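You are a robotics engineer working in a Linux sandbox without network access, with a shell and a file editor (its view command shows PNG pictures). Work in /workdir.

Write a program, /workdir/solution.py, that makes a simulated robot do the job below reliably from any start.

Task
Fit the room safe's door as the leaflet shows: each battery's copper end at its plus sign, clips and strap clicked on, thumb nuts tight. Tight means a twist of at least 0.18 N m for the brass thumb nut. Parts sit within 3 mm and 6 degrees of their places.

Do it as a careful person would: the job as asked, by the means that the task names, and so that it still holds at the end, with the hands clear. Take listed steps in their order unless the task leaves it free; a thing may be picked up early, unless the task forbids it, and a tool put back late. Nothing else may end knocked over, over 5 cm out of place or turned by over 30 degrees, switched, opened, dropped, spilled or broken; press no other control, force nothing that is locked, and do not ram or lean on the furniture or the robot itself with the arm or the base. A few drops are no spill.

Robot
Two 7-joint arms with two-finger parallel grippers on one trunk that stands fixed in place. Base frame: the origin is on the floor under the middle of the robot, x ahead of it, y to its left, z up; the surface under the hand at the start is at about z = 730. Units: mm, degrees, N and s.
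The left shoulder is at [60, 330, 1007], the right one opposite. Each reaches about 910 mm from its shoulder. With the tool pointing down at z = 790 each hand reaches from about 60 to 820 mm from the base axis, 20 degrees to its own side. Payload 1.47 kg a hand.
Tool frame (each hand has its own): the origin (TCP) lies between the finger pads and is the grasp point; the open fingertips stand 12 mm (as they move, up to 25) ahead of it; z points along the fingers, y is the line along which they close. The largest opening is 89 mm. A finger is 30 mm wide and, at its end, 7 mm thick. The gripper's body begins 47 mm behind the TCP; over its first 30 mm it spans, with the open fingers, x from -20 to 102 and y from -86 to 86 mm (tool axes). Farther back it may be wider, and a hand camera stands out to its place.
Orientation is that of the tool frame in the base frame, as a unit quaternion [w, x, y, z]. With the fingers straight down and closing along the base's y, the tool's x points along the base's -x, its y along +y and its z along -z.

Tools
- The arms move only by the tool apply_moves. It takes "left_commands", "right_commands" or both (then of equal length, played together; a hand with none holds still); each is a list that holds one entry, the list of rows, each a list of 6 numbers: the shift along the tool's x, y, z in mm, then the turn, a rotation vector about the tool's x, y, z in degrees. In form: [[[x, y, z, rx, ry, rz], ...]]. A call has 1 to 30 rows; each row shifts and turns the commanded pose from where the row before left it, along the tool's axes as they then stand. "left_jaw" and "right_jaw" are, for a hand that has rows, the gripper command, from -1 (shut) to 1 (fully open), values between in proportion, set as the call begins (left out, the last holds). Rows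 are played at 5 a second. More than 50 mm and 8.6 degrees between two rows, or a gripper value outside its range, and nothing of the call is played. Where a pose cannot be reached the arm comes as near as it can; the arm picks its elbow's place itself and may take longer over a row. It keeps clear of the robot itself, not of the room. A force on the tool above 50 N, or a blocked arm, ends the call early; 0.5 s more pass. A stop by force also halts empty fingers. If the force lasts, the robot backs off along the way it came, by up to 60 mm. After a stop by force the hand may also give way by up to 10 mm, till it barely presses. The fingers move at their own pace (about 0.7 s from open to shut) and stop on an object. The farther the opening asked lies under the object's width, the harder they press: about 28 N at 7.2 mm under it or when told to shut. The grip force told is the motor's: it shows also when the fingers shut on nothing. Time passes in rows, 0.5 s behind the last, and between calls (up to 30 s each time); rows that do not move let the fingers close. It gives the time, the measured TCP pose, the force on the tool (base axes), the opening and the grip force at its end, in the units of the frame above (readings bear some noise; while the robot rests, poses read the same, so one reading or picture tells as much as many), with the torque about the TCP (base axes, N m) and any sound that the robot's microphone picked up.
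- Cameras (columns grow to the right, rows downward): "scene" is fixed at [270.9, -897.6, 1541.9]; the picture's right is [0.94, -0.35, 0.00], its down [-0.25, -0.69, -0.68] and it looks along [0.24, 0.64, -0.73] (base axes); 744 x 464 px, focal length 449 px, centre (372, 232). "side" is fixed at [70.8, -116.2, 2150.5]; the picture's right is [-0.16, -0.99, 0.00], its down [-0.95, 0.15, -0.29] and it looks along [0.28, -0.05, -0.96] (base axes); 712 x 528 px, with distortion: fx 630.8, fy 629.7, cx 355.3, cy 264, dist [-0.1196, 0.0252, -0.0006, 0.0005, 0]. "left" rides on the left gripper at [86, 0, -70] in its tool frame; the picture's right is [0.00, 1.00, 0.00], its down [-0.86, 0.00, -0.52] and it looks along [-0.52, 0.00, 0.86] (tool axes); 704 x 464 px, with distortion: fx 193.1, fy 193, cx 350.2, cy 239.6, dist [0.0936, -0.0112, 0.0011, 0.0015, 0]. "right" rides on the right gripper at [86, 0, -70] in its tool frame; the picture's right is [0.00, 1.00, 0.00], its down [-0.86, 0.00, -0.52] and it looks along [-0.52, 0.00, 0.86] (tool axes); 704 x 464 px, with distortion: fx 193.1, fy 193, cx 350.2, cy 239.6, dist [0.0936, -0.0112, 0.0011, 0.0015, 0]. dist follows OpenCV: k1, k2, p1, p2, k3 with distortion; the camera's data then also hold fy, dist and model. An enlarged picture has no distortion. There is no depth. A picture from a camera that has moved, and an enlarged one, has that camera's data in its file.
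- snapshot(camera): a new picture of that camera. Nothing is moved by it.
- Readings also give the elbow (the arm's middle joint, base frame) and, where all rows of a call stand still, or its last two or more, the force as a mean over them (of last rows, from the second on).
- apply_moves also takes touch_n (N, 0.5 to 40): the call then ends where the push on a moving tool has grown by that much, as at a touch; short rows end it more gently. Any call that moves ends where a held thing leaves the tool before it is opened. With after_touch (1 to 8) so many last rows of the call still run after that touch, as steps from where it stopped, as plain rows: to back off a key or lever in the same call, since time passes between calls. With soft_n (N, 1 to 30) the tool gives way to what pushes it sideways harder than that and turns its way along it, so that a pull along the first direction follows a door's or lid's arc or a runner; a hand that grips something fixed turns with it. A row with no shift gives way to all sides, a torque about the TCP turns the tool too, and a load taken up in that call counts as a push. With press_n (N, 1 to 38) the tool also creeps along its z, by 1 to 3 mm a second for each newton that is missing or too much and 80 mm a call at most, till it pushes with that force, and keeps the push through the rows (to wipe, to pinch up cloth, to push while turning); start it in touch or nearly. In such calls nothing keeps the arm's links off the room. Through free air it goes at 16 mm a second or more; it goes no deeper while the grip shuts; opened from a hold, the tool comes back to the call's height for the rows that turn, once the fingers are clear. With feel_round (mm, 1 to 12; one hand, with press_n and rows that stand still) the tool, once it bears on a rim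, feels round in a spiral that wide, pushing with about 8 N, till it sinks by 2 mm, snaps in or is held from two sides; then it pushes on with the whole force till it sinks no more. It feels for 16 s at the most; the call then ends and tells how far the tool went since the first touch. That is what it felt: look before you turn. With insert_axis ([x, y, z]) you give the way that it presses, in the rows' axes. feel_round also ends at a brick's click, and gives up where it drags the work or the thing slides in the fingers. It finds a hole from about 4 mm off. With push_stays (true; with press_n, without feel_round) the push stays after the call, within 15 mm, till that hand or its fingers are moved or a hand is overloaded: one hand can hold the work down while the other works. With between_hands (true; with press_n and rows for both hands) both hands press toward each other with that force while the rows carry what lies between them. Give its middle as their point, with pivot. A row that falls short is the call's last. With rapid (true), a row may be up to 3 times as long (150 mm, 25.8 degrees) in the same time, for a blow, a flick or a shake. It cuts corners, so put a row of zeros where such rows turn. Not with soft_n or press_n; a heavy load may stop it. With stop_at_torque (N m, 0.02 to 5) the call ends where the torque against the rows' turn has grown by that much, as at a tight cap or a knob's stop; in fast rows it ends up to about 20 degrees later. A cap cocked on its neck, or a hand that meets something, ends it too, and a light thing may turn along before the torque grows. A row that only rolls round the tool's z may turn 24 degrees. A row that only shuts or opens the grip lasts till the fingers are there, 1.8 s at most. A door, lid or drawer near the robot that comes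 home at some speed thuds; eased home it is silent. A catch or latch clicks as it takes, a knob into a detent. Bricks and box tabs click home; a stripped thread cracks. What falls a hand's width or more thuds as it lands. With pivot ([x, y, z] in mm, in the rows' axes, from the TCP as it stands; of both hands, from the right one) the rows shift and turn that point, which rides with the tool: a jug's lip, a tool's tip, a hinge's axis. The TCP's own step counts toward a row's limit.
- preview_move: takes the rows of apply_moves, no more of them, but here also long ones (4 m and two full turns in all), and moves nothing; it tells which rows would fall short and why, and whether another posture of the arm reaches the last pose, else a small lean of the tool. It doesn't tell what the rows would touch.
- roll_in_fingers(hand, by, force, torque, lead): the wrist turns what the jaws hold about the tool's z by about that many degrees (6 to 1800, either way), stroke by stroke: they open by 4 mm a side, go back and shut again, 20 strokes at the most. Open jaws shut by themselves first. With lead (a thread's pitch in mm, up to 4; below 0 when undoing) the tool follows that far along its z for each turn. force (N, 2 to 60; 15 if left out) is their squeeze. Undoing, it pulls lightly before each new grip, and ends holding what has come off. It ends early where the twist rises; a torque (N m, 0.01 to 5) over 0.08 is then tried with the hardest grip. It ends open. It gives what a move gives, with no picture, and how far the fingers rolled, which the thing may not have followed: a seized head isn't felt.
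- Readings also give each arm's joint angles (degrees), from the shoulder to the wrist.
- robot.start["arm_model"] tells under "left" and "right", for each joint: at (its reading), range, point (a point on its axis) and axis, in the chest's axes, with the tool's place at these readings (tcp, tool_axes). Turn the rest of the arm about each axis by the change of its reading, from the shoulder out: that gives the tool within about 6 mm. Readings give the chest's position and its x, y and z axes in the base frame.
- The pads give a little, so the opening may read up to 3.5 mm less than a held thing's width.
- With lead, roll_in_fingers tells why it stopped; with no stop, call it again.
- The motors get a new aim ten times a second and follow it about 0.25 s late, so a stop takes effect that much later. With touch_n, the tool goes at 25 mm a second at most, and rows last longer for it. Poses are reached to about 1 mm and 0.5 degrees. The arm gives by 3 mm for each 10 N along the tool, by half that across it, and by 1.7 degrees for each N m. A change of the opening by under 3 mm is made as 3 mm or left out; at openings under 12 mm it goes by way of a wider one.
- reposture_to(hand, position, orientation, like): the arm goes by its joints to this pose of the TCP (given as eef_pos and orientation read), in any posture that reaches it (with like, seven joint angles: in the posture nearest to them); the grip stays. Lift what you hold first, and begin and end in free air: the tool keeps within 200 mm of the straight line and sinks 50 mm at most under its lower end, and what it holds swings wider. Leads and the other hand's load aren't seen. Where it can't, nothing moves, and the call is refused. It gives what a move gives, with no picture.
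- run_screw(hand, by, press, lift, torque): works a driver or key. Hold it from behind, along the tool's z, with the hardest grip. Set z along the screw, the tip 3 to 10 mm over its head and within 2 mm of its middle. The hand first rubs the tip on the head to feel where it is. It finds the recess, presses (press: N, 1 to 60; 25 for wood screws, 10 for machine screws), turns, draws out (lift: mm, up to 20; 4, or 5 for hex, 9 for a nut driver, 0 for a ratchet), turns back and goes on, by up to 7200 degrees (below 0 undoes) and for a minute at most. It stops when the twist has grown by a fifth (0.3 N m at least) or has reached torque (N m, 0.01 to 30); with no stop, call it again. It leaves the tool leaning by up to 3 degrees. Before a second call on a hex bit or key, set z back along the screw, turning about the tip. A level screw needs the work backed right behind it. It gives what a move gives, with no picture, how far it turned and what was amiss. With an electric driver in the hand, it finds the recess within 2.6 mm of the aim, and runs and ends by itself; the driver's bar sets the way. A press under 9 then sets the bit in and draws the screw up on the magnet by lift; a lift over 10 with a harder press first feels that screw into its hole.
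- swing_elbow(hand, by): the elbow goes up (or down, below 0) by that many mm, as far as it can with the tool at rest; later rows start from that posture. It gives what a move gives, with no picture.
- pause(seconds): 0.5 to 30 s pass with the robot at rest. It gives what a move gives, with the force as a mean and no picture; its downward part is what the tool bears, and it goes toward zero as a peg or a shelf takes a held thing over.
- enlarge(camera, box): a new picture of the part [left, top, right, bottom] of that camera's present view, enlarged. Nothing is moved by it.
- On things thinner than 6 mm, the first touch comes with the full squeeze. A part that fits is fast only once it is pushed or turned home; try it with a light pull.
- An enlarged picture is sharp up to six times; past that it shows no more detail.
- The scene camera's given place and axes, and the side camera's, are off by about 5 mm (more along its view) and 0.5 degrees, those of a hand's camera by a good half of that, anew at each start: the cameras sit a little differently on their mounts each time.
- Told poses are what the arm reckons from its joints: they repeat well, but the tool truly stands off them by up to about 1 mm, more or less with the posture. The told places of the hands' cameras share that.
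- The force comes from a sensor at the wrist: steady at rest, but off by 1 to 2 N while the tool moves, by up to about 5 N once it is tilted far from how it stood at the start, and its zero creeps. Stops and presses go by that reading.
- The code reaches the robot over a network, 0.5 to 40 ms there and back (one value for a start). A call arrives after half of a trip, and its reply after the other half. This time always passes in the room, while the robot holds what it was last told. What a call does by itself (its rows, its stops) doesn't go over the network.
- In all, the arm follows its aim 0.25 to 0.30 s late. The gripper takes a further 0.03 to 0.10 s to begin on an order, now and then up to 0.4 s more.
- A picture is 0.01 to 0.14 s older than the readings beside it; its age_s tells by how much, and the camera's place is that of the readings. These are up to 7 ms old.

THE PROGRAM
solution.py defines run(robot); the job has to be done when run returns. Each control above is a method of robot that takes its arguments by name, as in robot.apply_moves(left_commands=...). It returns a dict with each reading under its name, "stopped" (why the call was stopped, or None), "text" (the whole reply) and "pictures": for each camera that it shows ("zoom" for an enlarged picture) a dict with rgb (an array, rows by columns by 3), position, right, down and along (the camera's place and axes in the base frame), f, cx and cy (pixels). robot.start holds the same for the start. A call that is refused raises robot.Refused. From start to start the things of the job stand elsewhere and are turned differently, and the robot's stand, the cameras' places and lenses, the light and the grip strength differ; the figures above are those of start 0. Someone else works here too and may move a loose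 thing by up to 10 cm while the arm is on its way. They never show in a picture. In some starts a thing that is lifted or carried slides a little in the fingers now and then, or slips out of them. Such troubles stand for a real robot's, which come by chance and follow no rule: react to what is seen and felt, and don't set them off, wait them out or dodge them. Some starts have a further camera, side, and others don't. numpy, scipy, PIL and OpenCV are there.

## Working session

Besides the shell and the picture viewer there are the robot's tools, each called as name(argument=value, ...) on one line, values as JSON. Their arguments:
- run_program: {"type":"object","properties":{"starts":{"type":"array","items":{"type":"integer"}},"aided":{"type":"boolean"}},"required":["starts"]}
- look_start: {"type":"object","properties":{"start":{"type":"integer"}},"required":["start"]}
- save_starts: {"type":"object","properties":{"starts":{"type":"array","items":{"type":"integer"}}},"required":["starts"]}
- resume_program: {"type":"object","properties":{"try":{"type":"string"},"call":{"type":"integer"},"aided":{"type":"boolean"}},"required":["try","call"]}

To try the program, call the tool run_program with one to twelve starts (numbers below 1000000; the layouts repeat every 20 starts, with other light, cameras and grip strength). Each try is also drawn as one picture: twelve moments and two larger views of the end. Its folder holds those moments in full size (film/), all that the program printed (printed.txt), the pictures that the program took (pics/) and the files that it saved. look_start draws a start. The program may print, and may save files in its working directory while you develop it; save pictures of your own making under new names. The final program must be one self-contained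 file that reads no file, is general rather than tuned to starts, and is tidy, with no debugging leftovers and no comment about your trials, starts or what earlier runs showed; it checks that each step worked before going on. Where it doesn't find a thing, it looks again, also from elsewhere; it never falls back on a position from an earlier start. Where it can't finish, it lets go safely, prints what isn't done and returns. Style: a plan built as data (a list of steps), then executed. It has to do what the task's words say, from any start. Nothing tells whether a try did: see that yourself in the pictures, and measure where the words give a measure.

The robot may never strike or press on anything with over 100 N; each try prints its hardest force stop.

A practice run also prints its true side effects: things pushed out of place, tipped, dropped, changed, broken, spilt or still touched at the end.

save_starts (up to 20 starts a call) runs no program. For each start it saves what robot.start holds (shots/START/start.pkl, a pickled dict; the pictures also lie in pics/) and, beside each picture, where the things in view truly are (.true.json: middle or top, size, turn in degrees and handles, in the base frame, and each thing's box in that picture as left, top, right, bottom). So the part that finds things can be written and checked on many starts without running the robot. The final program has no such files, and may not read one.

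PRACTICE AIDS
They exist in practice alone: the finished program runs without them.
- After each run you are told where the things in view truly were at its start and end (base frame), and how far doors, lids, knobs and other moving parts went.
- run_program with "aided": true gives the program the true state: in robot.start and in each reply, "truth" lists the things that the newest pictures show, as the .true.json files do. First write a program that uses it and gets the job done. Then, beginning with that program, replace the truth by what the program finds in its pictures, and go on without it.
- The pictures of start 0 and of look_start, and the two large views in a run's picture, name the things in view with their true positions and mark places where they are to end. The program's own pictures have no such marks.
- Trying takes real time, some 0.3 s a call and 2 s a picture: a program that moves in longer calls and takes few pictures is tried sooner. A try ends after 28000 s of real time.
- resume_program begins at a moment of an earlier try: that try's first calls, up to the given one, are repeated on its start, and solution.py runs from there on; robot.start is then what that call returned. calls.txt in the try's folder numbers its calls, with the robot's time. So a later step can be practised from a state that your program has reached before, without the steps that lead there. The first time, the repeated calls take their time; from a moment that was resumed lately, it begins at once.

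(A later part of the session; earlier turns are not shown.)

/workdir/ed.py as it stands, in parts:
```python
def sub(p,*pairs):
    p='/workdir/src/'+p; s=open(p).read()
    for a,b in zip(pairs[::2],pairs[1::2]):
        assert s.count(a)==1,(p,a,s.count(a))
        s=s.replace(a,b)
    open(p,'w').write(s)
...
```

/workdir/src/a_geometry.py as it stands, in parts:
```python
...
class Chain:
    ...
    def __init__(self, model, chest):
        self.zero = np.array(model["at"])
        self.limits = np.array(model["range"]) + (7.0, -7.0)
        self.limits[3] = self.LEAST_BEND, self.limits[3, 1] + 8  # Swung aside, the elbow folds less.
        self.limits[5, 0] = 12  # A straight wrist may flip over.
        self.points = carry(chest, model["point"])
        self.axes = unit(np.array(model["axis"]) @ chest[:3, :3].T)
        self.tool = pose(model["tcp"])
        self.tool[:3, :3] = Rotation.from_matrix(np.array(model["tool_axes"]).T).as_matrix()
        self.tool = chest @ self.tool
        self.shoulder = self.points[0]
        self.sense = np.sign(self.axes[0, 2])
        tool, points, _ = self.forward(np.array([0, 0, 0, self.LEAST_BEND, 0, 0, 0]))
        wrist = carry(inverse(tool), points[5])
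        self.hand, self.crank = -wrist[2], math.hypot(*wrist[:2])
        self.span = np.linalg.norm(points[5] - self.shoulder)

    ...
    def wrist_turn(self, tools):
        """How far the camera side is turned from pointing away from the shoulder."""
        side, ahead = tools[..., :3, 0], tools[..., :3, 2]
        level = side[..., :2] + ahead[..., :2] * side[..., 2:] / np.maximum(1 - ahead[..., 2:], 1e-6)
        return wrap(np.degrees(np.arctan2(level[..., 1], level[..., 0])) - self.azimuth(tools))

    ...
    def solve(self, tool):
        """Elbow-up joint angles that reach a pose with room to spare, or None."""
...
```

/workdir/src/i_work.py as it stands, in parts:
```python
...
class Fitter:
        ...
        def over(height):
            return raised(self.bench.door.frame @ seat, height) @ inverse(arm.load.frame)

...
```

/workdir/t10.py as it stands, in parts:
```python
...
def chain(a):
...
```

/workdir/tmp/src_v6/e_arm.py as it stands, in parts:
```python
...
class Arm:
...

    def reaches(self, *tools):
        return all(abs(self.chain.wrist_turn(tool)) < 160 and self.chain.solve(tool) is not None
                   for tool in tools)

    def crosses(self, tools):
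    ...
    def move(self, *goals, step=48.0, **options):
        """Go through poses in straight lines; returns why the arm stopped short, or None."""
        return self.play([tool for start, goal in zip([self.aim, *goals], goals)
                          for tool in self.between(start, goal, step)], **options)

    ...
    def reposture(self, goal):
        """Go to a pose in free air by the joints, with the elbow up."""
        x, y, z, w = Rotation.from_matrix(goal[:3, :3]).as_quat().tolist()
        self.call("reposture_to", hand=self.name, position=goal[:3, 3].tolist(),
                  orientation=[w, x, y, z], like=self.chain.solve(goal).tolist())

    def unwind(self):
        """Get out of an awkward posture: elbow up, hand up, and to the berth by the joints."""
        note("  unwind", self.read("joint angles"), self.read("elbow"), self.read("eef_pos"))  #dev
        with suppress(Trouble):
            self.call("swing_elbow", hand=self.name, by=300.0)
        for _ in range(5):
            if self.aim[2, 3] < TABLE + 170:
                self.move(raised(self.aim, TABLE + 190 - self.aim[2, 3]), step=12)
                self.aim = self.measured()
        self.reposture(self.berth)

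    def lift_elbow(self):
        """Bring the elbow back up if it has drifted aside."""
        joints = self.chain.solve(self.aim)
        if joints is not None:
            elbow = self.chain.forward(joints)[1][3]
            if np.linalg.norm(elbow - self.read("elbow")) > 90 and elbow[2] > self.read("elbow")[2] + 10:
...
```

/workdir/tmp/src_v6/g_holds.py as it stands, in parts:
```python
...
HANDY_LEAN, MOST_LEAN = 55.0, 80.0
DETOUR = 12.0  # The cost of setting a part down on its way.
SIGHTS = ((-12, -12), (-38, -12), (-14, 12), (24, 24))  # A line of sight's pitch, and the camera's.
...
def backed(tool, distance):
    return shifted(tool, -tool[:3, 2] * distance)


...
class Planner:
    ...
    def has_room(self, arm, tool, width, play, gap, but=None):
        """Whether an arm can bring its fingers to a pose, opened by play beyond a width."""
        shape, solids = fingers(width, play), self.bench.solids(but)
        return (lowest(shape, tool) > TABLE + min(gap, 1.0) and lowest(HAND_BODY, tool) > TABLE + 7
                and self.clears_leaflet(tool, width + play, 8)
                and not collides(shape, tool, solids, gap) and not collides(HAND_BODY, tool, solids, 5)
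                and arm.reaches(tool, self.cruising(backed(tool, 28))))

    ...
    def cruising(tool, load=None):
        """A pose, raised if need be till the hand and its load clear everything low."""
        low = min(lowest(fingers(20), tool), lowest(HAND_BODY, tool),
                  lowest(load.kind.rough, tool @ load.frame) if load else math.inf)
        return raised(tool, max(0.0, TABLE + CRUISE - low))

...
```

```bash
cd /workdir && python - <<'EOF'
from ed import *
sub('a_geometry.py','''        self.limits[5, 0] = 12  # A straight wrist may flip over.
''','')
sub('e_arm.py','''    def reaches(self, *tools):
        return all(abs(self.chain.wrist_turn(tool)) < 160 and self.chain.solve(tool) is not None
                   for tool in tools)
''','''    def reaches(self, tool, wrist_bend=-90.0):
        """Whether the arm reaches a pose, with its wrist bent down by at least so much."""
        joints = self.chain.solve(tool) if abs(self.chain.wrist_turn(tool)) < 160 else None
        return joints is not None and joints[5] > wrist_bend
''',
'''        self.reposture(self.berth)

    def lift_elbow''','''        try:
            self.reposture(self.berth)
        except Trouble:
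            self.move(self.berth)
            self.reposture(self.berth)

    def lift_elbow''')
sub('g_holds.py','''                and arm.reaches(tool, self.cruising(backed(tool, 28))))''',
'''                and all(arm.reaches(there, WRIST_BEND) for there in (tool, self.cruising(backed(tool, 28)))))''',
'''DETOUR = 12.0''','''WRIST_BEND = 12.0  # A straighter wrist may flip over.
DETOUR = 12.0''')
EOF
grep -n "reaches(" src/*.py x_*.py | cut -c1-150; OMP_NUM_THREADS=1 python t7.py 18 7 0 | cut -c1-400; python build.py x_dev.py
```

```text
src/e_arm.py:66:    def reaches(self, tool, wrist_bend=-90.0):
src/g_holds.py:124:                and all(arm.reaches(there, WRIST_BEND) for there in (tool, self.cruising(backed(tool, 28)))))
src/g_holds.py:257:            if all(self.clears_leaflet(tool, width, gap, arm.load) and arm.reaches(tool) for tool in legs):
src/g_holds.py:271:            if arm.reaches(high):
18 3s bar:r3/0/14 bar:r5/0/9 clip:r3/0/14 clip:r4/0/14 yoke:r1/0/14 barrel:r0/0/14 motor:r2/0/14 gear:l0/0/14 gear:r0/0/14 board:l1/0/14 battery:l2/0/14 battery:l2/0/14 battery:l4/0/9 battery:[l66/29/14~]r5/0/9 strap:l1/0/14 bridge:r1/0/14 nut:r0/0/14 nut:r1/0/14~
7 6s bar:r2/0/14 bar:r2/0/14 clip:r2/0/14 clip:r3/0/14 yoke:r9/0/14 barrel:r4/0/14 motor:r31/10/14~ gear:r0/0/14 gear:r0/0/14 board:r3/0/14 battery:r0/0/14 battery:r2/0/14 battery:r7/0/9 battery:[l43/19/14 SHORT2]r1/0/14 strap:r8/0/14 bridge:r1/0/14 nut:r0/0/14 nut:[r30/10/14~]r0/0/14~
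0 8s bar:r3/0/14 bar:r3/0/14 clip:r2/0/14 clip:r3/0/14 yoke:r38/10/14~ barrel:r0/0/14 motor:r4/0/14 gear:r0/0/14 gear:r0/0/14 board:r18/0/14 battery:r5/0/14 battery:r3/0/9 battery:[l25/0/9]r0/0/14 battery:[l26/0/14]r1/0/14 strap:[l14/0/14]r1/0/14 bridge:r0/0/14 nut:r0/0/14 nut:r6/0/14~
```

run_program(starts=[23,26,30,32,36,37,38,39])

```text
start 23: the program ran to its end; ended at 1135 s after 482 calls; force stops 0; side effects: none; picture: runs/020_start23/film.png
truly, at the start (base frame, mm): safe door middle [443.0, -259.0, 750.0], turned -90.0 degrees; locking bar middle [315.0, -515.0, 745.0], turned -64.0 degrees; locking bar middle [453.0, -740.0, 745.0], turned -70.0 degrees; yoke middle [444.0, -513.0, 738.0], turned 179.0 degrees; large gear middle [290.0, -128.0, 738.0], turned 75.0 degrees; small gear middle [573.0, -221.0, 738.0], turned 91.0 degrees; worm motor middle [292.0, -198.0, 740.0], turned -7.0 degrees; circuit board middle [392.0, 111.0, 739.0], turned -55.0 degrees; key barrel middle [395.0, -28.0, 743.0], turned -13.0 degrees; double-a battery middle [476.0, 9.0, 743.0], turned -92.0 degrees; double-a battery middle [509.0, 8.0, 743.0], turned -92.0 degrees; double-a battery middle [592.0, -78.0, 737.0], turned 63.0 degrees; double-a battery middle [645.0, 25.0, 737.0], turned -105.0 degrees; gear bridge middle [623.0, -677.0, 738.0], turned 67.0 degrees; guide clip middle [291.0, -603.0, 737.0], turned 80.0 degrees; guide clip middle [354.0, -635.0, 737.0], turned 14.0 degrees
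truly, at the end (base frame, mm): safe door middle [443.0, -261.0, 750.0], turned -90.0 degrees; locking bar middle [395.0, -379.0, 754.0], turned -90.0 degrees; locking bar middle [491.0, -380.0, 754.0], turned -90.0 degrees; yoke middle [443.0, -338.0, 765.0], turned -90.0 degrees; large gear middle [447.0, -286.0, 745.0], turned 47.0 degrees; small gear middle [409.0, -286.0, 745.0], turned 99.0 degrees; worm motor middle [477.0, -257.0, 745.0], turned -90.0 degrees; circuit board middle [392.0, -233.0, 750.0], turned -90.0 degrees; key barrel middle [515.0, -214.0, 748.0], turned -44.0 degrees; double-a battery middle [410.0, -156.0, 744.0], turned 90.0 degrees; double-a battery middle [432.0, -156.0, 744.0], turned -91.0 degrees; double-a battery middle [476.0, -156.0, 744.0], turned -91.0 degrees; double-a battery middle [454.0, -156.0, 744.0], turned 90.0 degrees; gear bridge middle [442.0, -286.0, 765.0], turned 90.0 degrees; guide clip middle [490.0, -389.0, 755.0], turned 90.0 degrees; guide clip middle [394.0, -389.0, 755.0], turned -90.0 degrees
] [-0.04 -0.7   0.11]
  door 0.74 [ 0.14 -0.09 -0.09] [ 0.04  0.05 -0.04] 728.95
  seated 0.92 [-0.03 -0.25  1.21] [0.22 0.19 0.26]
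  door 0.79 [-0.14  0.09 -0.08] [ 0.06 -0.04  0.04] 728.97
  seated 0.66 [ 0.   -0.36  1.39] [-0.31 -0.19  0.7 ]
  door 0.74 [ 0.14 -0.09 -0.09] [ 0.04  0.05 -0.04] 728.95
  seated 0.69 [ 0.09 -0.19  0.84] [ 0.31 -0.85  0.  ]
  door 0.73 [ 0.   -0.01 -0.09] [ 0.04  0.05 -0.01] 728.96
  seated 0.24 [-0.2  -0.11  0.05] [ 0.23 -0.35  0.54]
  door 0.79 [-0.14  0.1  -0.09] [ 0.06 -0.04  0.05] 728.97
  seated 0.08 [-1.63  1.37  0.04] [-0.18 -0.25  0.49]
  door 0.73 [ 0.14 -0.09 -0.09] [ 0.04  0.05 -0.04] 728.95
  seated 0.4 [-0.37  0.09  0.02] [-0.07 -0.29 -0.41]
  door 0.79 [-0.14  0.09 -0.08] [ 0.06 -0.04  0.04] 728.97
  seated 0.74 [ 0.13 -0.15  0.08] [ 0.21 -0.06  0.  ]
STEP small gear 1125.3
  [p152]  door 0.67 [-0.1  -0.27  0.33] [ 0.   -0.01 -0.03] 729.37
  seated 0.66 [-0.28 -0.42 -0.17] [-0.12 -0.53 -0.5 ]
The safe's door is fitted.
MEM 545 MB cpu 232

start 26: the program ran to its end; ended at 817 s after 362 calls; force stops 0; side effects: none; picture: runs/020_start26/film.png
truly, at the start (base frame, mm): safe door middle [393.0, -159.0, 750.0], turned -90.0 degrees; locking bar middle [238.0, -215.0, 745.0], turned 88.0 degrees; locking bar middle [547.0, -524.0, 745.0], turned -79.0 degrees; yoke middle [300.0, -428.0, 738.0], turned -163.0 degrees; large gear middle [247.0, -29.0, 738.0], turned 110.0 degrees; small gear middle [342.0, 118.0, 738.0], turned -16.0 degrees; worm motor middle [364.0, 239.0, 740.0], turned -171.0 degrees; circuit board middle [272.0, 248.0, 739.0], turned -115.0 degrees; key barrel middle [229.0, -114.0, 743.0], turned -126.0 degrees; double-a battery middle [259.0, 151.0, 737.0], turned -134.0 degrees; double-a battery middle [499.0, 51.0, 737.0], turned -7.0 degrees; double-a battery middle [635.0, 141.0, 737.0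], turned 89.0 degrees; double-a battery middle [543.0, -1.0, 737.0], turned 55.0 degrees; gear bridge middle [395.0, -469.0, 738.0], turned 2.0 degrees; guide clip middle [326.0, -534.0, 737.0], turned -28.0 degrees; guide clip middle [353.0, -604.0, 737.0], turned 179.0 degrees
truly, at the end (base frame, mm): safe door middle [393.0, -160.0, 750.0], turned -90.0 degrees; locking bar middle [344.0, -278.0, 754.0], turned -90.0 degrees; locking bar middle [441.0, -278.0, 754.0], turned -90.0 degrees; yoke middle [392.0, -237.0, 765.0], turned 90.0 degrees; large gear middle [397.0, -186.0, 745.0], turned 73.0 degrees; small gear middle [359.0, -185.0, 745.0], turned -44.0 degrees; worm motor middle [427.0, -156.0, 745.0], turned -90.0 degrees; circuit board middle [343.0, -132.0, 750.0], turned -90.0 degrees; key barrel middle [465.0, -113.0, 748.0], turned -156.0 degrees; double-a battery middle [426.0, -55.0, 744.0], turned -90.0 degrees; double-a battery middle [360.0, -56.0, 744.0], turned 90.0 degrees; double-a battery middle [404.0, -55.0, 744.0], turned 90.0 degrees; double-a battery middle [382.0, -56.0, 744.0], turned -90.0 degrees; gear bridge middle [393.0, -185.0, 765.0], turned 90.0 degrees; guide clip middle [441.0, -288.0, 755.0], turned 90.0 degrees; guide clip middle [345.0, -288.0, 755.0], turned -90.0 degrees
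9 1.59] [-0.25  0.05  0.08]
  door 0.78 [-0.   -0.   -0.13] [ 0.    0.08 -0.  ] 728.92
  seated 0.56 [ 0.34  0.59 -0.85] [-0.15  0.29  3.59]
  door 0.78 [-0.    0.   -0.13] [0.   0.08 0.  ] 728.92
  seated 0.61 [-0.69  1.62  2.9 ] [-0.42 -0.34 -0.03]
  door 0.81 [ 0.78  0.51 -0.54] [ 0.06 -0.07 -0.31] 728.51
  seated 0.67 [-0.45  1.77 -1.16] [-0.46 -0.99  1.16]
  door 0.76 [-0.79 -0.51  0.21] [-0.01  0.08  0.28] 728.85
  seated 0.92 [ 0.27 -0.31  2.1 ] [-0.11  0.36 -0.37]
  door 0.81 [ 0.79  0.51 -0.47] [ 0.06 -0.07 -0.28] 728.5
  seated 0.65 [-0.66  0.42  1.38] [-0.2  -0.16  0.5 ]
  door 0.76 [-0.79 -0.52  0.22] [-0.01  0.07  0.28] 728.85
  seated 0.7 [-0.12 -0.12  0.66] [ 0.25 -0.66  0.  ]
  door 0.81 [ 0.79  0.51 -0.47] [ 0.06 -0.07 -0.28] 728.5
  seated 0.79 [ 0.05 -0.13  0.05] [0.17 0.08 0.  ]
STEP small gear 808.2
  [p112]  door 0.74 [-0.43 -0.68  0.34] [-0.01  0.01  0.18] 728.97
  seated 0.83 [ 0.07 -0.06  0.11] [ 0.12 -0.59  1.35]
The safe's door is fitted.
MEM 528 MB cpu 105

start 30: the program ran to its end; ended at 752 s after 336 calls; force stops 0; side effects: none; picture: runs/020_start30/film.png
truly, at the start (base frame, mm): safe door middle [518.0, -248.0, 750.0], turned -101.0 degrees; locking bar middle [412.0, -491.0, 745.0], turned 141.0 degrees; locking bar middle [348.0, -339.0, 745.0], turned -66.0 degrees; yoke middle [506.0, -654.0, 738.0], turned 44.0 degrees; large gear middle [397.0, 16.0, 738.0], turned 167.0 degrees; small gear middle [349.0, 164.0, 738.0], turned 62.0 degrees; worm motor middle [339.0, -210.0, 740.0], turned 153.0 degrees; circuit board middle [482.0, 156.0, 739.0], turned 102.0 degrees; key barrel middle [592.0, -43.0, 743.0], turned -92.0 degrees; double-a battery middle [524.0, 53.0, 743.0], turned -90.0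 degrees; double-a battery middle [557.0, 53.0, 743.0], turned -90.0 degrees; double-a battery middle [727.0, 135.0, 737.0], turned -15.0 degrees; double-a battery middle [662.0, -30.0, 737.0], turned -114.0 degrees; gear bridge middle [714.0, -587.0, 738.0], turned -28.0 degrees; guide clip middle [350.0, -630.0, 737.0], turned 72.0 degrees; guide clip middle [416.0, -702.0, 737.0], turned -129.0 degrees
truly, at the end (base frame, mm): safe door middle [518.0, -249.0, 750.0], turned -101.0 degrees; locking bar middle [542.0, -376.0, 754.0], turned -101.0 degrees; locking bar middle [448.0, -356.0, 754.0], turned -101.0 degrees; yoke middle [503.0, -325.0, 765.0], turned 79.0 degrees; large gear middle [517.0, -275.0, 745.0], turned 139.0 degrees; small gear middle [481.0, -268.0, 745.0], turned 17.0 degrees; worm motor middle [552.0, -253.0, 745.0], turned -101.0 degrees; circuit board middle [474.0, -212.0, 750.0], turned -101.0 degrees; key barrel middle [597.0, -217.0, 748.0], turned -103.0 degrees; double-a battery middle [526.0, -144.0, 744.0], turned -101.0 degrees; double-a battery middle [570.0, -153.0, 744.0], turned -101.0 degrees; double-a battery middle [505.0, -140.0, 744.0], turned 79.0 degrees; double-a battery middle [549.0, -148.0, 744.0], turned 79.0 degrees; gear bridge middle [513.0, -274.0, 765.0], turned -101.0 degrees; guide clip middle [540.0, -384.0, 755.0], turned -101.0 degrees; guide clip middle [446.0, -366.0, 755.0], turned 79.0 degrees
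.  ] 728.8
  seated 0.79 [ 0.1  -0.16 -0.06] [0.05 0.02 0.01]
  door 0.85 [-0.   -0.   -0.07] [-0.01  0.05 -0.  ] 728.8
  seated 0.72 [0.3  1.09 0.64] [-0.28 -0.13  0.23]
  door 0.85 [-0.   -0.   -0.07] [-0.01  0.05  0.  ] 728.8
  seated 0.66 [-0.04 -0.8  -0.29] [ 0.22 -0.47 -0.64]
  door 0.85 [-0.   -0.   -0.08] [-0.01  0.05 -0.  ] 728.8
  seated 0.71 [-0.66  1.59  3.86] [-0.41 -0.44 -0.11]
  door 0.89 [ 0.05 -0.85 -0.36] [-0.02 -0.01  0.03] 728.52
  seated 0.74 [-0.88 -0.77 -2.22] [ 0.2  -1.27 -0.08]
  door 0.85 [-0.05  0.86  0.21] [-0.01  0.04 -0.01] 728.74
  seated 0.96 [ 0.03 -0.07  0.5 ] [-0.05  0.04  0.01]
  door 0.89 [ 0.05 -0.86 -0.29] [-0.03 -0.01  0.01] 728.51
  seated 0.77 [-0.48  0.75  0.25] [-0.73  0.74  0.03]
  door 0.85 [-0.05  0.86  0.22] [-0.02  0.04 -0.01] 728.73
  seated 0.74 [0.14 0.31 0.14] [ 0.21 -0.97  0.  ]
  door 0.89 [ 0.05 -0.86 -0.28] [-0.03 -0.01  0.01] 728.51
  seated 0.88 [0.23 0.08 0.5 ] [-0.02 -0.25  0.  ]
The safe's door is fitted.
MEM 525 MB cpu 53

start 32: the program ran to its end; ended at 831 s after 375 calls; force stops 0; side effects: none; picture: runs/020_start32/film.png
truly, at the start (base frame, mm): safe door middle [469.0, -237.0, 750.0], turned -92.0 degrees; locking bar middle [342.0, -386.0, 745.0], turned 93.0 degrees; locking bar middle [467.0, -449.0, 745.0], turned -155.0 degrees; yoke middle [558.0, -520.0, 738.0], turned -83.0 degrees; large gear middle [540.0, 199.0, 738.0], turned -122.0 degrees; small gear middle [369.0, -17.0, 738.0], turned -30.0 degrees; worm motor middle [383.0, 192.0, 740.0], turned -147.0 degrees; circuit board middle [483.0, 90.0, 739.0], turned -87.0 degrees; key barrel middle [341.0, 72.0, 743.0], turned 32.0 degrees; double-a battery middle [548.0, 29.0, 743.0], turned -90.0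 degrees; double-a battery middle [581.0, 29.0, 743.0], turned -90.0 degrees; double-a battery middle [648.0, -136.0, 737.0], turned 65.0 degrees; double-a battery middle [652.0, -52.0, 737.0], turned -172.0 degrees; gear bridge middle [537.0, -675.0, 738.0], turned 2.0 degrees; guide clip middle [336.0, -561.0, 737.0], turned 68.0 degrees; guide clip middle [475.0, -668.0, 737.0], turned 174.0 degrees
truly, at the end (base frame, mm): safe door middle [468.0, -238.0, 750.0], turned -92.0 degrees; locking bar middle [416.0, -356.0, 754.0], turned -92.0 degrees; locking bar middle [512.0, -359.0, 754.0], turned -92.0 degrees; yoke middle [464.0, -315.0, 765.0], turned -92.0 degrees; large gear middle [471.0, -263.0, 745.0], turned -173.0 degrees; small gear middle [434.0, -262.0, 745.0], turned -47.0 degrees; worm motor middle [502.0, -236.0, 745.0], turned -92.0 degrees; circuit board middle [419.0, -208.0, 750.0], turned -92.0 degrees; key barrel middle [541.0, -194.0, 748.0], turned -1.0 degrees; double-a battery middle [460.0, -132.0, 744.0], turned -93.0 degrees; double-a battery middle [482.0, -134.0, 744.0], turned 88.0 degrees; double-a battery middle [438.0, -132.0, 744.0], turned 88.0 degrees; double-a battery middle [504.0, -134.0, 744.0], turned -92.0 degrees; gear bridge middle [467.0, -263.0, 765.0], turned 88.0 degrees; guide clip middle [415.0, -364.0, 755.0], turned 88.0 degrees; guide clip middle [511.0, -368.0, 755.0], turned 88.0 degrees
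0.35  0.12]
  door 0.84 [0.   0.   0.05] [ 0.    0.03 -0.  ] 728.56
  seated 0.54 [-0.86 -0.05  3.06] [ 0.01  0.3  -4.79]
  door 0.86 [-0.03 -1.05 -0.68] [-0.01 -0.05  0.02] 727.93
  seated 0.66 [-0.91  1.93 -1.68] [-0.52 -1.74  0.53]
  door 0.82 [0.03 1.04 0.51] [-0.01  0.01 -0.02] 728.5
  seated 0.95 [-0.04 -0.1   0.68] [0.01 0.03 0.13]
  door 0.85 [-0.03 -1.04 -0.6 ] [-0.01 -0.04  0.02] 727.92
  seated 0.69 [-0.18  0.57  0.16] [-0.92  0.54  0.61]
  door 0.82 [0.03 1.04 0.52] [-0.01  0.01 -0.02] 728.5
  seated 0.72 [-0.07  0.01  0.62] [ 0.51 -1.13 -0.  ]
  door 0.85 [-0.03 -1.04 -0.6 ] [-0.01 -0.04  0.02] 727.92
  seated 0.88 [0.02 0.06 0.38] [-0.05 -0.14  0.  ]
STEP small gear 820.5
  [p112]  door 0.7 [-0.41 -0.01  0.41] [ 0.   -0.   -0.02] 728.39
  seated 0.87 [-0.33 -0.11  0.16] [-0.02 -0.65 -0.66]
STEP battery 4 825.8
  [p113]  door 0.86 [0.73 0.49 0.23] [ 0.03 -0.02 -0.03] 728.62
  seated 0.83 [ 0.41 -0.02  0.67] [ 0.01  0.04 -0.01]
The safe's door is fitted.
MEM 526 MB cpu 77

start 36: the program ran to its end; ended at 957 s after 428 calls; force stops 0; side effects: none; picture: runs/020_start36/film.png
truly, at the start (base frame, mm): safe door middle [462.0, -216.0, 750.0], turned -94.0 degrees; locking bar middle [669.0, -521.0, 745.0], turned 14.0 degrees; locking bar middle [369.0, -518.0, 745.0], turned -120.0 degrees; yoke middle [489.0, -552.0, 738.0], turned 30.0 degrees; large gear middle [312.0, -364.0, 738.0], turned -174.0 degrees; small gear middle [320.0, -244.0, 738.0], turned -4.0 degrees; worm motor middle [600.0, -105.0, 740.0], turned -92.0 degrees; circuit board middle [405.0, 157.0, 739.0], turned 6.0 degrees; key barrel middle [705.0, 119.0, 743.0], turned -23.0 degrees; double-a battery middle [351.0, -1.0, 737.0], turned -30.0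 degrees; double-a battery middle [499.0, 53.0, 737.0], turned 15.0 degrees; double-a battery middle [558.0, 8.0, 743.0], turned -88.0 degrees; double-a battery middle [694.0, 36.0, 737.0], turned -102.0 degrees; gear bridge middle [580.0, -552.0, 738.0], turned -4.0 degrees; guide clip middle [344.0, -721.0, 737.0], turned -44.0 degrees; guide clip middle [386.0, -643.0, 737.0], turned -76.0 degrees
truly, at the end (base frame, mm): safe door middle [460.0, -210.0, 750.0], turned -94.0 degrees; locking bar middle [404.0, -325.0, 754.0], turned -94.0 degrees; locking bar middle [500.0, -332.0, 754.0], turned -94.0 degrees; yoke middle [455.0, -287.0, 765.0], turned 86.0 degrees; large gear middle [462.0, -235.0, 745.0], turned -162.0 degrees; small gear middle [425.0, -233.0, 745.0], turned -24.0 degrees; worm motor middle [494.0, -209.0, 745.0], turned -94.0 degrees; circuit board middle [412.0, -178.0, 750.0], turned -94.0 degrees; key barrel middle [535.0, -168.0, 748.0], turned -26.0 degrees; double-a battery middle [499.0, -108.0, 744.0], turned -94.0 degrees; double-a battery middle [478.0, -106.0, 744.0], turned 86.0 degrees; double-a battery middle [456.0, -104.0, 744.0], turned -94.0 degrees; double-a battery middle [433.0, -103.0, 744.0], turned 86.0 degrees; gear bridge middle [459.0, -234.0, 765.0], turned 86.0 degrees; guide clip middle [499.0, -341.0, 755.0], turned 86.0 degrees; guide clip middle [403.0, -335.0, 755.0], turned 86.0 degrees
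33
  seated 0.67 [-0.88  0.75  2.24] [-0.19 -0.22  0.17]
  door 0.87 [-0.   -0.   -0.07] [-0.01  0.04  0.  ] 729.33
  seated 0.72 [-0.63  1.35  2.28] [-0.36  0.12  0.25]
  door 0.89 [ 0.06 -0.47 -0.2 ] [-0.02  0.07  0.02] 729.19
  seated 0.73 [ 0.09  0.19 -0.45] [-0.05  0.27  1.46]
  door 0.86 [-0.08  0.49  0.16] [-0.02  0.04 -0.01] 729.25
  seated 0.7 [0.69 1.51 3.91] [-0.4  -0.04  0.01]
  door 0.89 [ 0.08 -0.49 -0.12] [-0.02  0.08  0.01] 729.18
  seated 0.64 [-0.78 -0.79 -2.14] [ 0.21 -0.96 -0.83]
  door 0.86 [-0.08  0.49  0.17] [-0.02  0.04 -0.01] 729.24
  seated 0.97 [ 0.11 -0.15  0.26] [-0.17  0.09  0.05]
  door 0.89 [ 0.08 -0.49 -0.12] [-0.02  0.08  0.01] 729.18
  seated 0.71 [-0.64  0.74  0.63] [ 0.38 -0.77 -0.26]
  door 0.86 [-0.08  0.49  0.17] [-0.02  0.04 -0.01] 729.24
  seated 0.81 [-0.03 -0.    0.1 ] [ 0.1  -0.42  0.  ]
  door 0.89 [ 0.08 -0.49 -0.12] [-0.02  0.08  0.01] 729.18
  seated 0.84 [0.36 0.07 0.43] [ 0.01 -0.08  0.  ]
The safe's door is fitted.
MEM 528 MB cpu 96

start 37: the program ran to its end; ended at 844 s after 376 calls; force stops 0; side effects: none; picture: runs/020_start37/film.png
truly, at the start (base frame, mm): safe door middle [512.0, -316.0, 750.0], turned 7.0 degrees; locking bar middle [384.0, -526.0, 745.0], turned -124.0 degrees; locking bar middle [464.0, -523.0, 745.0], turned -92.0 degrees; yoke middle [472.0, -679.0, 738.0], turned -179.0 degrees; large gear middle [460.0, 129.0, 738.0], turned -126.0 degrees; small gear middle [417.0, -87.0, 738.0], turned -111.0 degrees; worm motor middle [347.0, 42.0, 740.0], turned -118.0 degrees; circuit board middle [425.0, 43.0, 739.0], turned 71.0 degrees; key barrel middle [607.0, -121.0, 743.0], turned -137.0 degrees; double-a battery middle [547.0, -144.0, 737.0], turned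 -162.0 degrees; double-a battery middle [496.0, -72.0, 737.0], turned -49.0 degrees; double-a battery middle [582.0, 77.0, 737.0], turned 136.0 degrees; double-a battery middle [710.0, -12.0, 737.0], turned -27.0 degrees; gear bridge middle [531.0, -608.0, 738.0], turned -5.0 degrees; guide clip middle [336.0, -618.0, 737.0], turned 29.0 degrees; guide clip middle [399.0, -715.0, 737.0], turned -121.0 degrees
truly, at the end (base frame, mm): safe door middle [512.0, -317.0, 750.0], turned 7.0 degrees; locking bar middle [635.0, -349.0, 754.0], turned 7.0 degrees; locking bar middle [624.0, -255.0, 754.0], turned 7.0 degrees; yoke middle [589.0, -307.0, 765.0], turned -173.0 degrees; large gear middle [536.0, -310.0, 745.0], turned -177.0 degrees; small gear middle [541.0, -346.0, 745.0], turned -139.0 degrees; worm motor middle [504.0, -284.0, 745.0], turned 7.0 degrees; circuit board middle [490.0, -370.0, 750.0], turned 7.0 degrees; key barrel middle [456.0, -251.0, 748.0], turned -161.0 degrees; double-a battery middle [407.0, -319.0, 744.0], turned -173.0 degrees; double-a battery middle [403.0, -297.0, 744.0], turned 7.0 degrees; double-a battery middle [409.0, -341.0, 744.0], turned 7.0 degrees; double-a battery middle [412.0, -363.0, 744.0], turned -173.0 degrees; gear bridge middle [538.0, -314.0, 765.0], turned 7.0 degrees; guide clip middle [645.0, -349.0, 755.0], turned 7.0 degrees; guide clip middle [633.0, -253.0, 755.0], turned 7.0 degrees
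29.53
  seated 0.84 [ 0.49 -0.36  0.18] [-0.38 -0.25 -0.13]
  door 0.85 [-0.01 -0.05 -0.01] [ 0.   -0.01 -0.02] 729.51
  seated 0.52 [ 0.08 -0.46  0.39] [ 0.13  0.52 -1.64]
  door 0.85 [-0. -0.  0.] [ 0.   -0.01 -0.  ] 729.51
  seated 0.67 [-0.95 -0.89  0.94] [ 0.2  -1.23  0.5 ]
  door 0.85 [-0.   -0.    0.01] [ 0.   -0.01 -0.  ] 729.51
  seated 0.61 [-0.14  0.48  1.14] [-0.13  0.72  2.17]
  door 0.85 [-0.   -0.    0.01] [ 0.   -0.01 -0.  ] 729.51
  seated 0.7 [-0.46  0.14  0.05] [-0.04 -1.45 -0.25]
  door 0.85 [ 0.   -0.    0.01] [ 0.   -0.01 -0.  ] 729.51
  seated 0.74 [-0.51  0.16  0.12] [ 0.09 -1.87 -0.6 ]
  door 0.81 [ 0.11 -0.19  0.01] [-0.01 -0.02  0.09] 729.5
  seated 0.61 [ 0.72 -0.51  0.18] [ 0.22  1.42 -0.61]
  door 0.82 [-0.   -0.02 -0.04] [-0.01 -0.02  0.01] 729.51
  seated 0.84 [0.1  0.07 0.17] [-0.26  0.34 -0.  ]
  door 0.82 [ 0.   -0.   -0.05] [-0.01 -0.02  0.  ] 729.51
  seated 0.81 [-0.07  0.14  0.43] [-0.1   0.38  0.  ]
The safe's door is fitted.
MEM 528 MB cpu 107

start 38: the program ran to its end; ended at 891 s after 384 calls; force stops 0; side effects: none; picture: runs/020_start38/film.png
truly, at the start (base frame, mm): safe door middle [493.0, -159.0, 750.0], turned -90.0 degrees; locking bar middle [410.0, -621.0, 745.0], turned 80.0 degrees; locking bar middle [572.0, -387.0, 745.0], turned 174.0 degrees; yoke middle [644.0, -206.0, 738.0], turned 151.0 degrees; large gear middle [427.0, 194.0, 738.0], turned -36.0 degrees; small gear middle [429.0, 292.0, 738.0], turned 23.0 degrees; worm motor middle [343.0, -49.0, 740.0], turned -120.0 degrees; circuit board middle [695.0, 301.0, 739.0], turned -28.0 degrees; key barrel middle [367.0, 50.0, 743.0], turned -169.0 degrees; double-a battery middle [505.0, 95.0, 743.0], turned -113.0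 degrees; double-a battery middle [560.0, 199.0, 737.0], turned -18.0 degrees; double-a battery middle [652.0, 56.0, 737.0], turned -74.0 degrees; double-a battery middle [719.0, 96.0, 737.0], turned -43.0 degrees; gear bridge middle [402.0, -462.0, 738.0], turned -10.0 degrees; guide clip middle [333.0, -531.0, 737.0], turned -112.0 degrees; guide clip middle [577.0, -435.0, 737.0], turned 109.0 degrees
truly, at the end (base frame, mm): safe door middle [492.0, -159.0, 750.0], turned -90.0 degrees; locking bar middle [444.0, -278.0, 754.0], turned -90.0 degrees; locking bar middle [540.0, -278.0, 754.0], turned -89.0 degrees; yoke middle [492.0, -236.0, 765.0], turned 90.0 degrees; large gear middle [497.0, -185.0, 745.0], turned -82.0 degrees; small gear middle [459.0, -184.0, 745.0], turned -44.0 degrees; worm motor middle [527.0, -155.0, 745.0], turned -90.0 degrees; circuit board middle [442.0, -130.0, 750.0], turned 90.0 degrees; key barrel middle [565.0, -113.0, 748.0], turned 160.0 degrees; double-a battery middle [481.0, -54.0, 744.0], turned -90.0 degrees; double-a battery middle [503.0, -54.0, 744.0], turned 90.0 degrees; double-a battery middle [525.0, -54.0, 744.0], turned -90.0 degrees; double-a battery middle [460.0, -55.0, 744.0], turned 90.0 degrees; gear bridge middle [492.0, -185.0, 765.0], turned 90.0 degrees; guide clip middle [444.0, -287.0, 755.0], turned 90.0 degrees; guide clip middle [540.0, -288.0, 755.0], turned -90.0 degrees
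6 -1.44  2.27] [ 0.38 -0.46 -0.7 ]
  door 0.89 [0.55 0.46 0.01] [-0.03  0.03 -0.03] 729.23
  seated 0.89 [-0.42 -0.01 -0.77] [ 0.02 -0.38 -0.02]
  door 0.79 [-0.57 -0.46 -0.11] [-0.02  0.09  0.02] 729.07
  seated 0.95 [ 0.01 -0.11  0.61] [-0.07  0.11  0.35]
  door 0.89 [0.57 0.46 0.02] [-0.03  0.03 -0.02] 729.23
  seated 0.68 [-0.14 -0.03  0.6 ] [-0.04 -0.13 -0.13]
  door 0.79 [-0.57 -0.46 -0.11] [-0.02  0.09  0.02] 729.07
  seated 0.27 [-0.03  0.12  0.01] [ 0.48 -0.27  0.01]
  door 0.89 [0.57 0.46 0.02] [-0.03  0.03 -0.02] 729.23
  seated 0.09 [-0.11  0.02  0.12] [-0.06 -0.08  0.65]
  door 0.78 [-0.57 -0.46 -0.11] [-0.02  0.09  0.02] 729.07
  seated 0.7 [-0.19 -0.08  0.47] [ 0.09 -0.83 -0.  ]
  door 0.88 [0.56 0.45 0.02] [-0.03  0.03 -0.02] 729.23
  seated 0.83 [0.24 0.04 0.45] [-0.01 -0.07  0.  ]
STEP small gear 881.2
  [p116]  door 0.66 [-0.38 -0.99 -0.11] [ 0.02 -0.    0.05] 729.08
  seated 0.85 [-0.33  0.31 -0.02] [ 0.05 -0.16  0.84]
The safe's door is fitted.
MEM 523 MB cpu 121

start 39: the program ran to its end; ended at 801 s after 357 calls; force stops 0; side effects: none; picture: runs/020_start39/film.png
truly, at the start (base frame, mm): safe door middle [381.0, -293.0, 750.0], turned -88.0 degrees; locking bar middle [233.0, -521.0, 745.0], turned -67.0 degrees; locking bar middle [482.0, -743.0, 745.0], turned 100.0 degrees; yoke middle [346.0, -721.0, 738.0], turned -96.0 degrees; large gear middle [232.0, -248.0, 738.0], turned 63.0 degrees; small gear middle [226.0, -89.0, 738.0], turned 168.0 degrees; worm motor middle [292.0, 141.0, 740.0], turned 147.0 degrees; circuit board middle [424.0, 135.0, 739.0], turned 85.0 degrees; key barrel middle [519.0, -124.0, 743.0], turned -7.0 degrees; double-a battery middle [249.0, 40.0, 737.0], turned -55.0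 degrees; double-a battery middle [509.0, -80.0, 737.0], turned 0.0 degrees; double-a battery middle [375.0, -73.0, 743.0], turned -103.0 degrees; double-a battery middle [585.0, -10.0, 737.0], turned 130.0 degrees; gear bridge middle [438.0, -512.0, 738.0], turned -86.0 degrees; guide clip middle [239.0, -816.0, 737.0], turned 108.0 degrees; guide clip middle [313.0, -792.0, 737.0], turned -123.0 degrees
truly, at the end (base frame, mm): safe door middle [381.0, -292.0, 750.0], turned -88.0 degrees; locking bar middle [338.0, -413.0, 754.0], turned -88.0 degrees; locking bar middle [433.0, -410.0, 754.0], turned -88.0 degrees; yoke middle [384.0, -370.0, 765.0], turned -88.0 degrees; large gear middle [386.0, -318.0, 745.0], turned 37.0 degrees; small gear middle [349.0, -319.0, 745.0], turned 102.0 degrees; worm motor middle [415.0, -287.0, 745.0], turned -88.0 degrees; circuit board middle [331.0, -266.0, 750.0], turned -88.0 degrees; key barrel middle [451.0, -243.0, 748.0], turned -35.0 degrees; double-a battery middle [410.0, -187.0, 744.0], turned -88.0 degrees; double-a battery middle [366.0, -189.0, 744.0], turned -88.0 degrees; double-a battery middle [344.0, -189.0, 744.0], turned 92.0 degrees; double-a battery middle [389.0, -188.0, 744.0], turned 92.0 degrees; gear bridge middle [383.0, -317.0, 765.0], turned -88.0 degrees; guide clip middle [434.0, -419.0, 755.0], turned 92.0 degrees; guide clip middle [338.0, -423.0, 755.0], turned -88.0 degrees
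.75]
  door 0.76 [ 0.38  0.38 -0.25] [-0.02  0.11  0.04] 728.95
  seated 0.6 [0.53 0.47 0.29] [-0.13  0.54  0.68]
  door 0.76 [ 0.01  0.01 -0.18] [-0.02  0.11  0.  ] 728.94
  seated 0.55 [ 0.12 -0.34  0.53] [ 0.09  0.17 -0.85]
  door 0.76 [-0.   -0.   -0.17] [-0.02  0.11  0.  ] 728.94
  seated 0.94 [ 0.07 -0.18  0.9 ] [-0.04  0.23 -0.25]
  door 0.87 [-0.39 -0.39  0.28] [-0.02  0.12 -0.04] 729.38
  seated 0.64 [-0.52  0.25  0.58] [-0.31  0.26  0.26]
  door 0.76 [ 0.38  0.38 -0.25] [-0.02  0.11  0.04] 728.95
  seated 0.69 [-0.05  0.07  0.35] [ 0.02 -0.19  0.  ]
  door 0.87 [-0.38 -0.38  0.27] [-0.02  0.12 -0.04] 729.38
  seated 0.76 [ 0.31 -0.09  0.34] [-0.06  0.17  0.  ]
STEP small gear 790.6
  [p112]  door 0.7 [-0.01  0.07  0.  ] [ 0.01  0.   -0.03] 729.2
  seated 0.85 [0.03 0.11 0.01] [ 0.08  0.45 -0.06]
STEP large gear 795.9
  [p113]  door 0.73 [-0.14 -0.03  0.1 ] [0.01 0.   0.11] 729.3
  seated 0.57 [0.09 0.15 0.85] [-0.06  0.08  0.13]
The safe's door is fitted.
MEM 530 MB cpu 104
```

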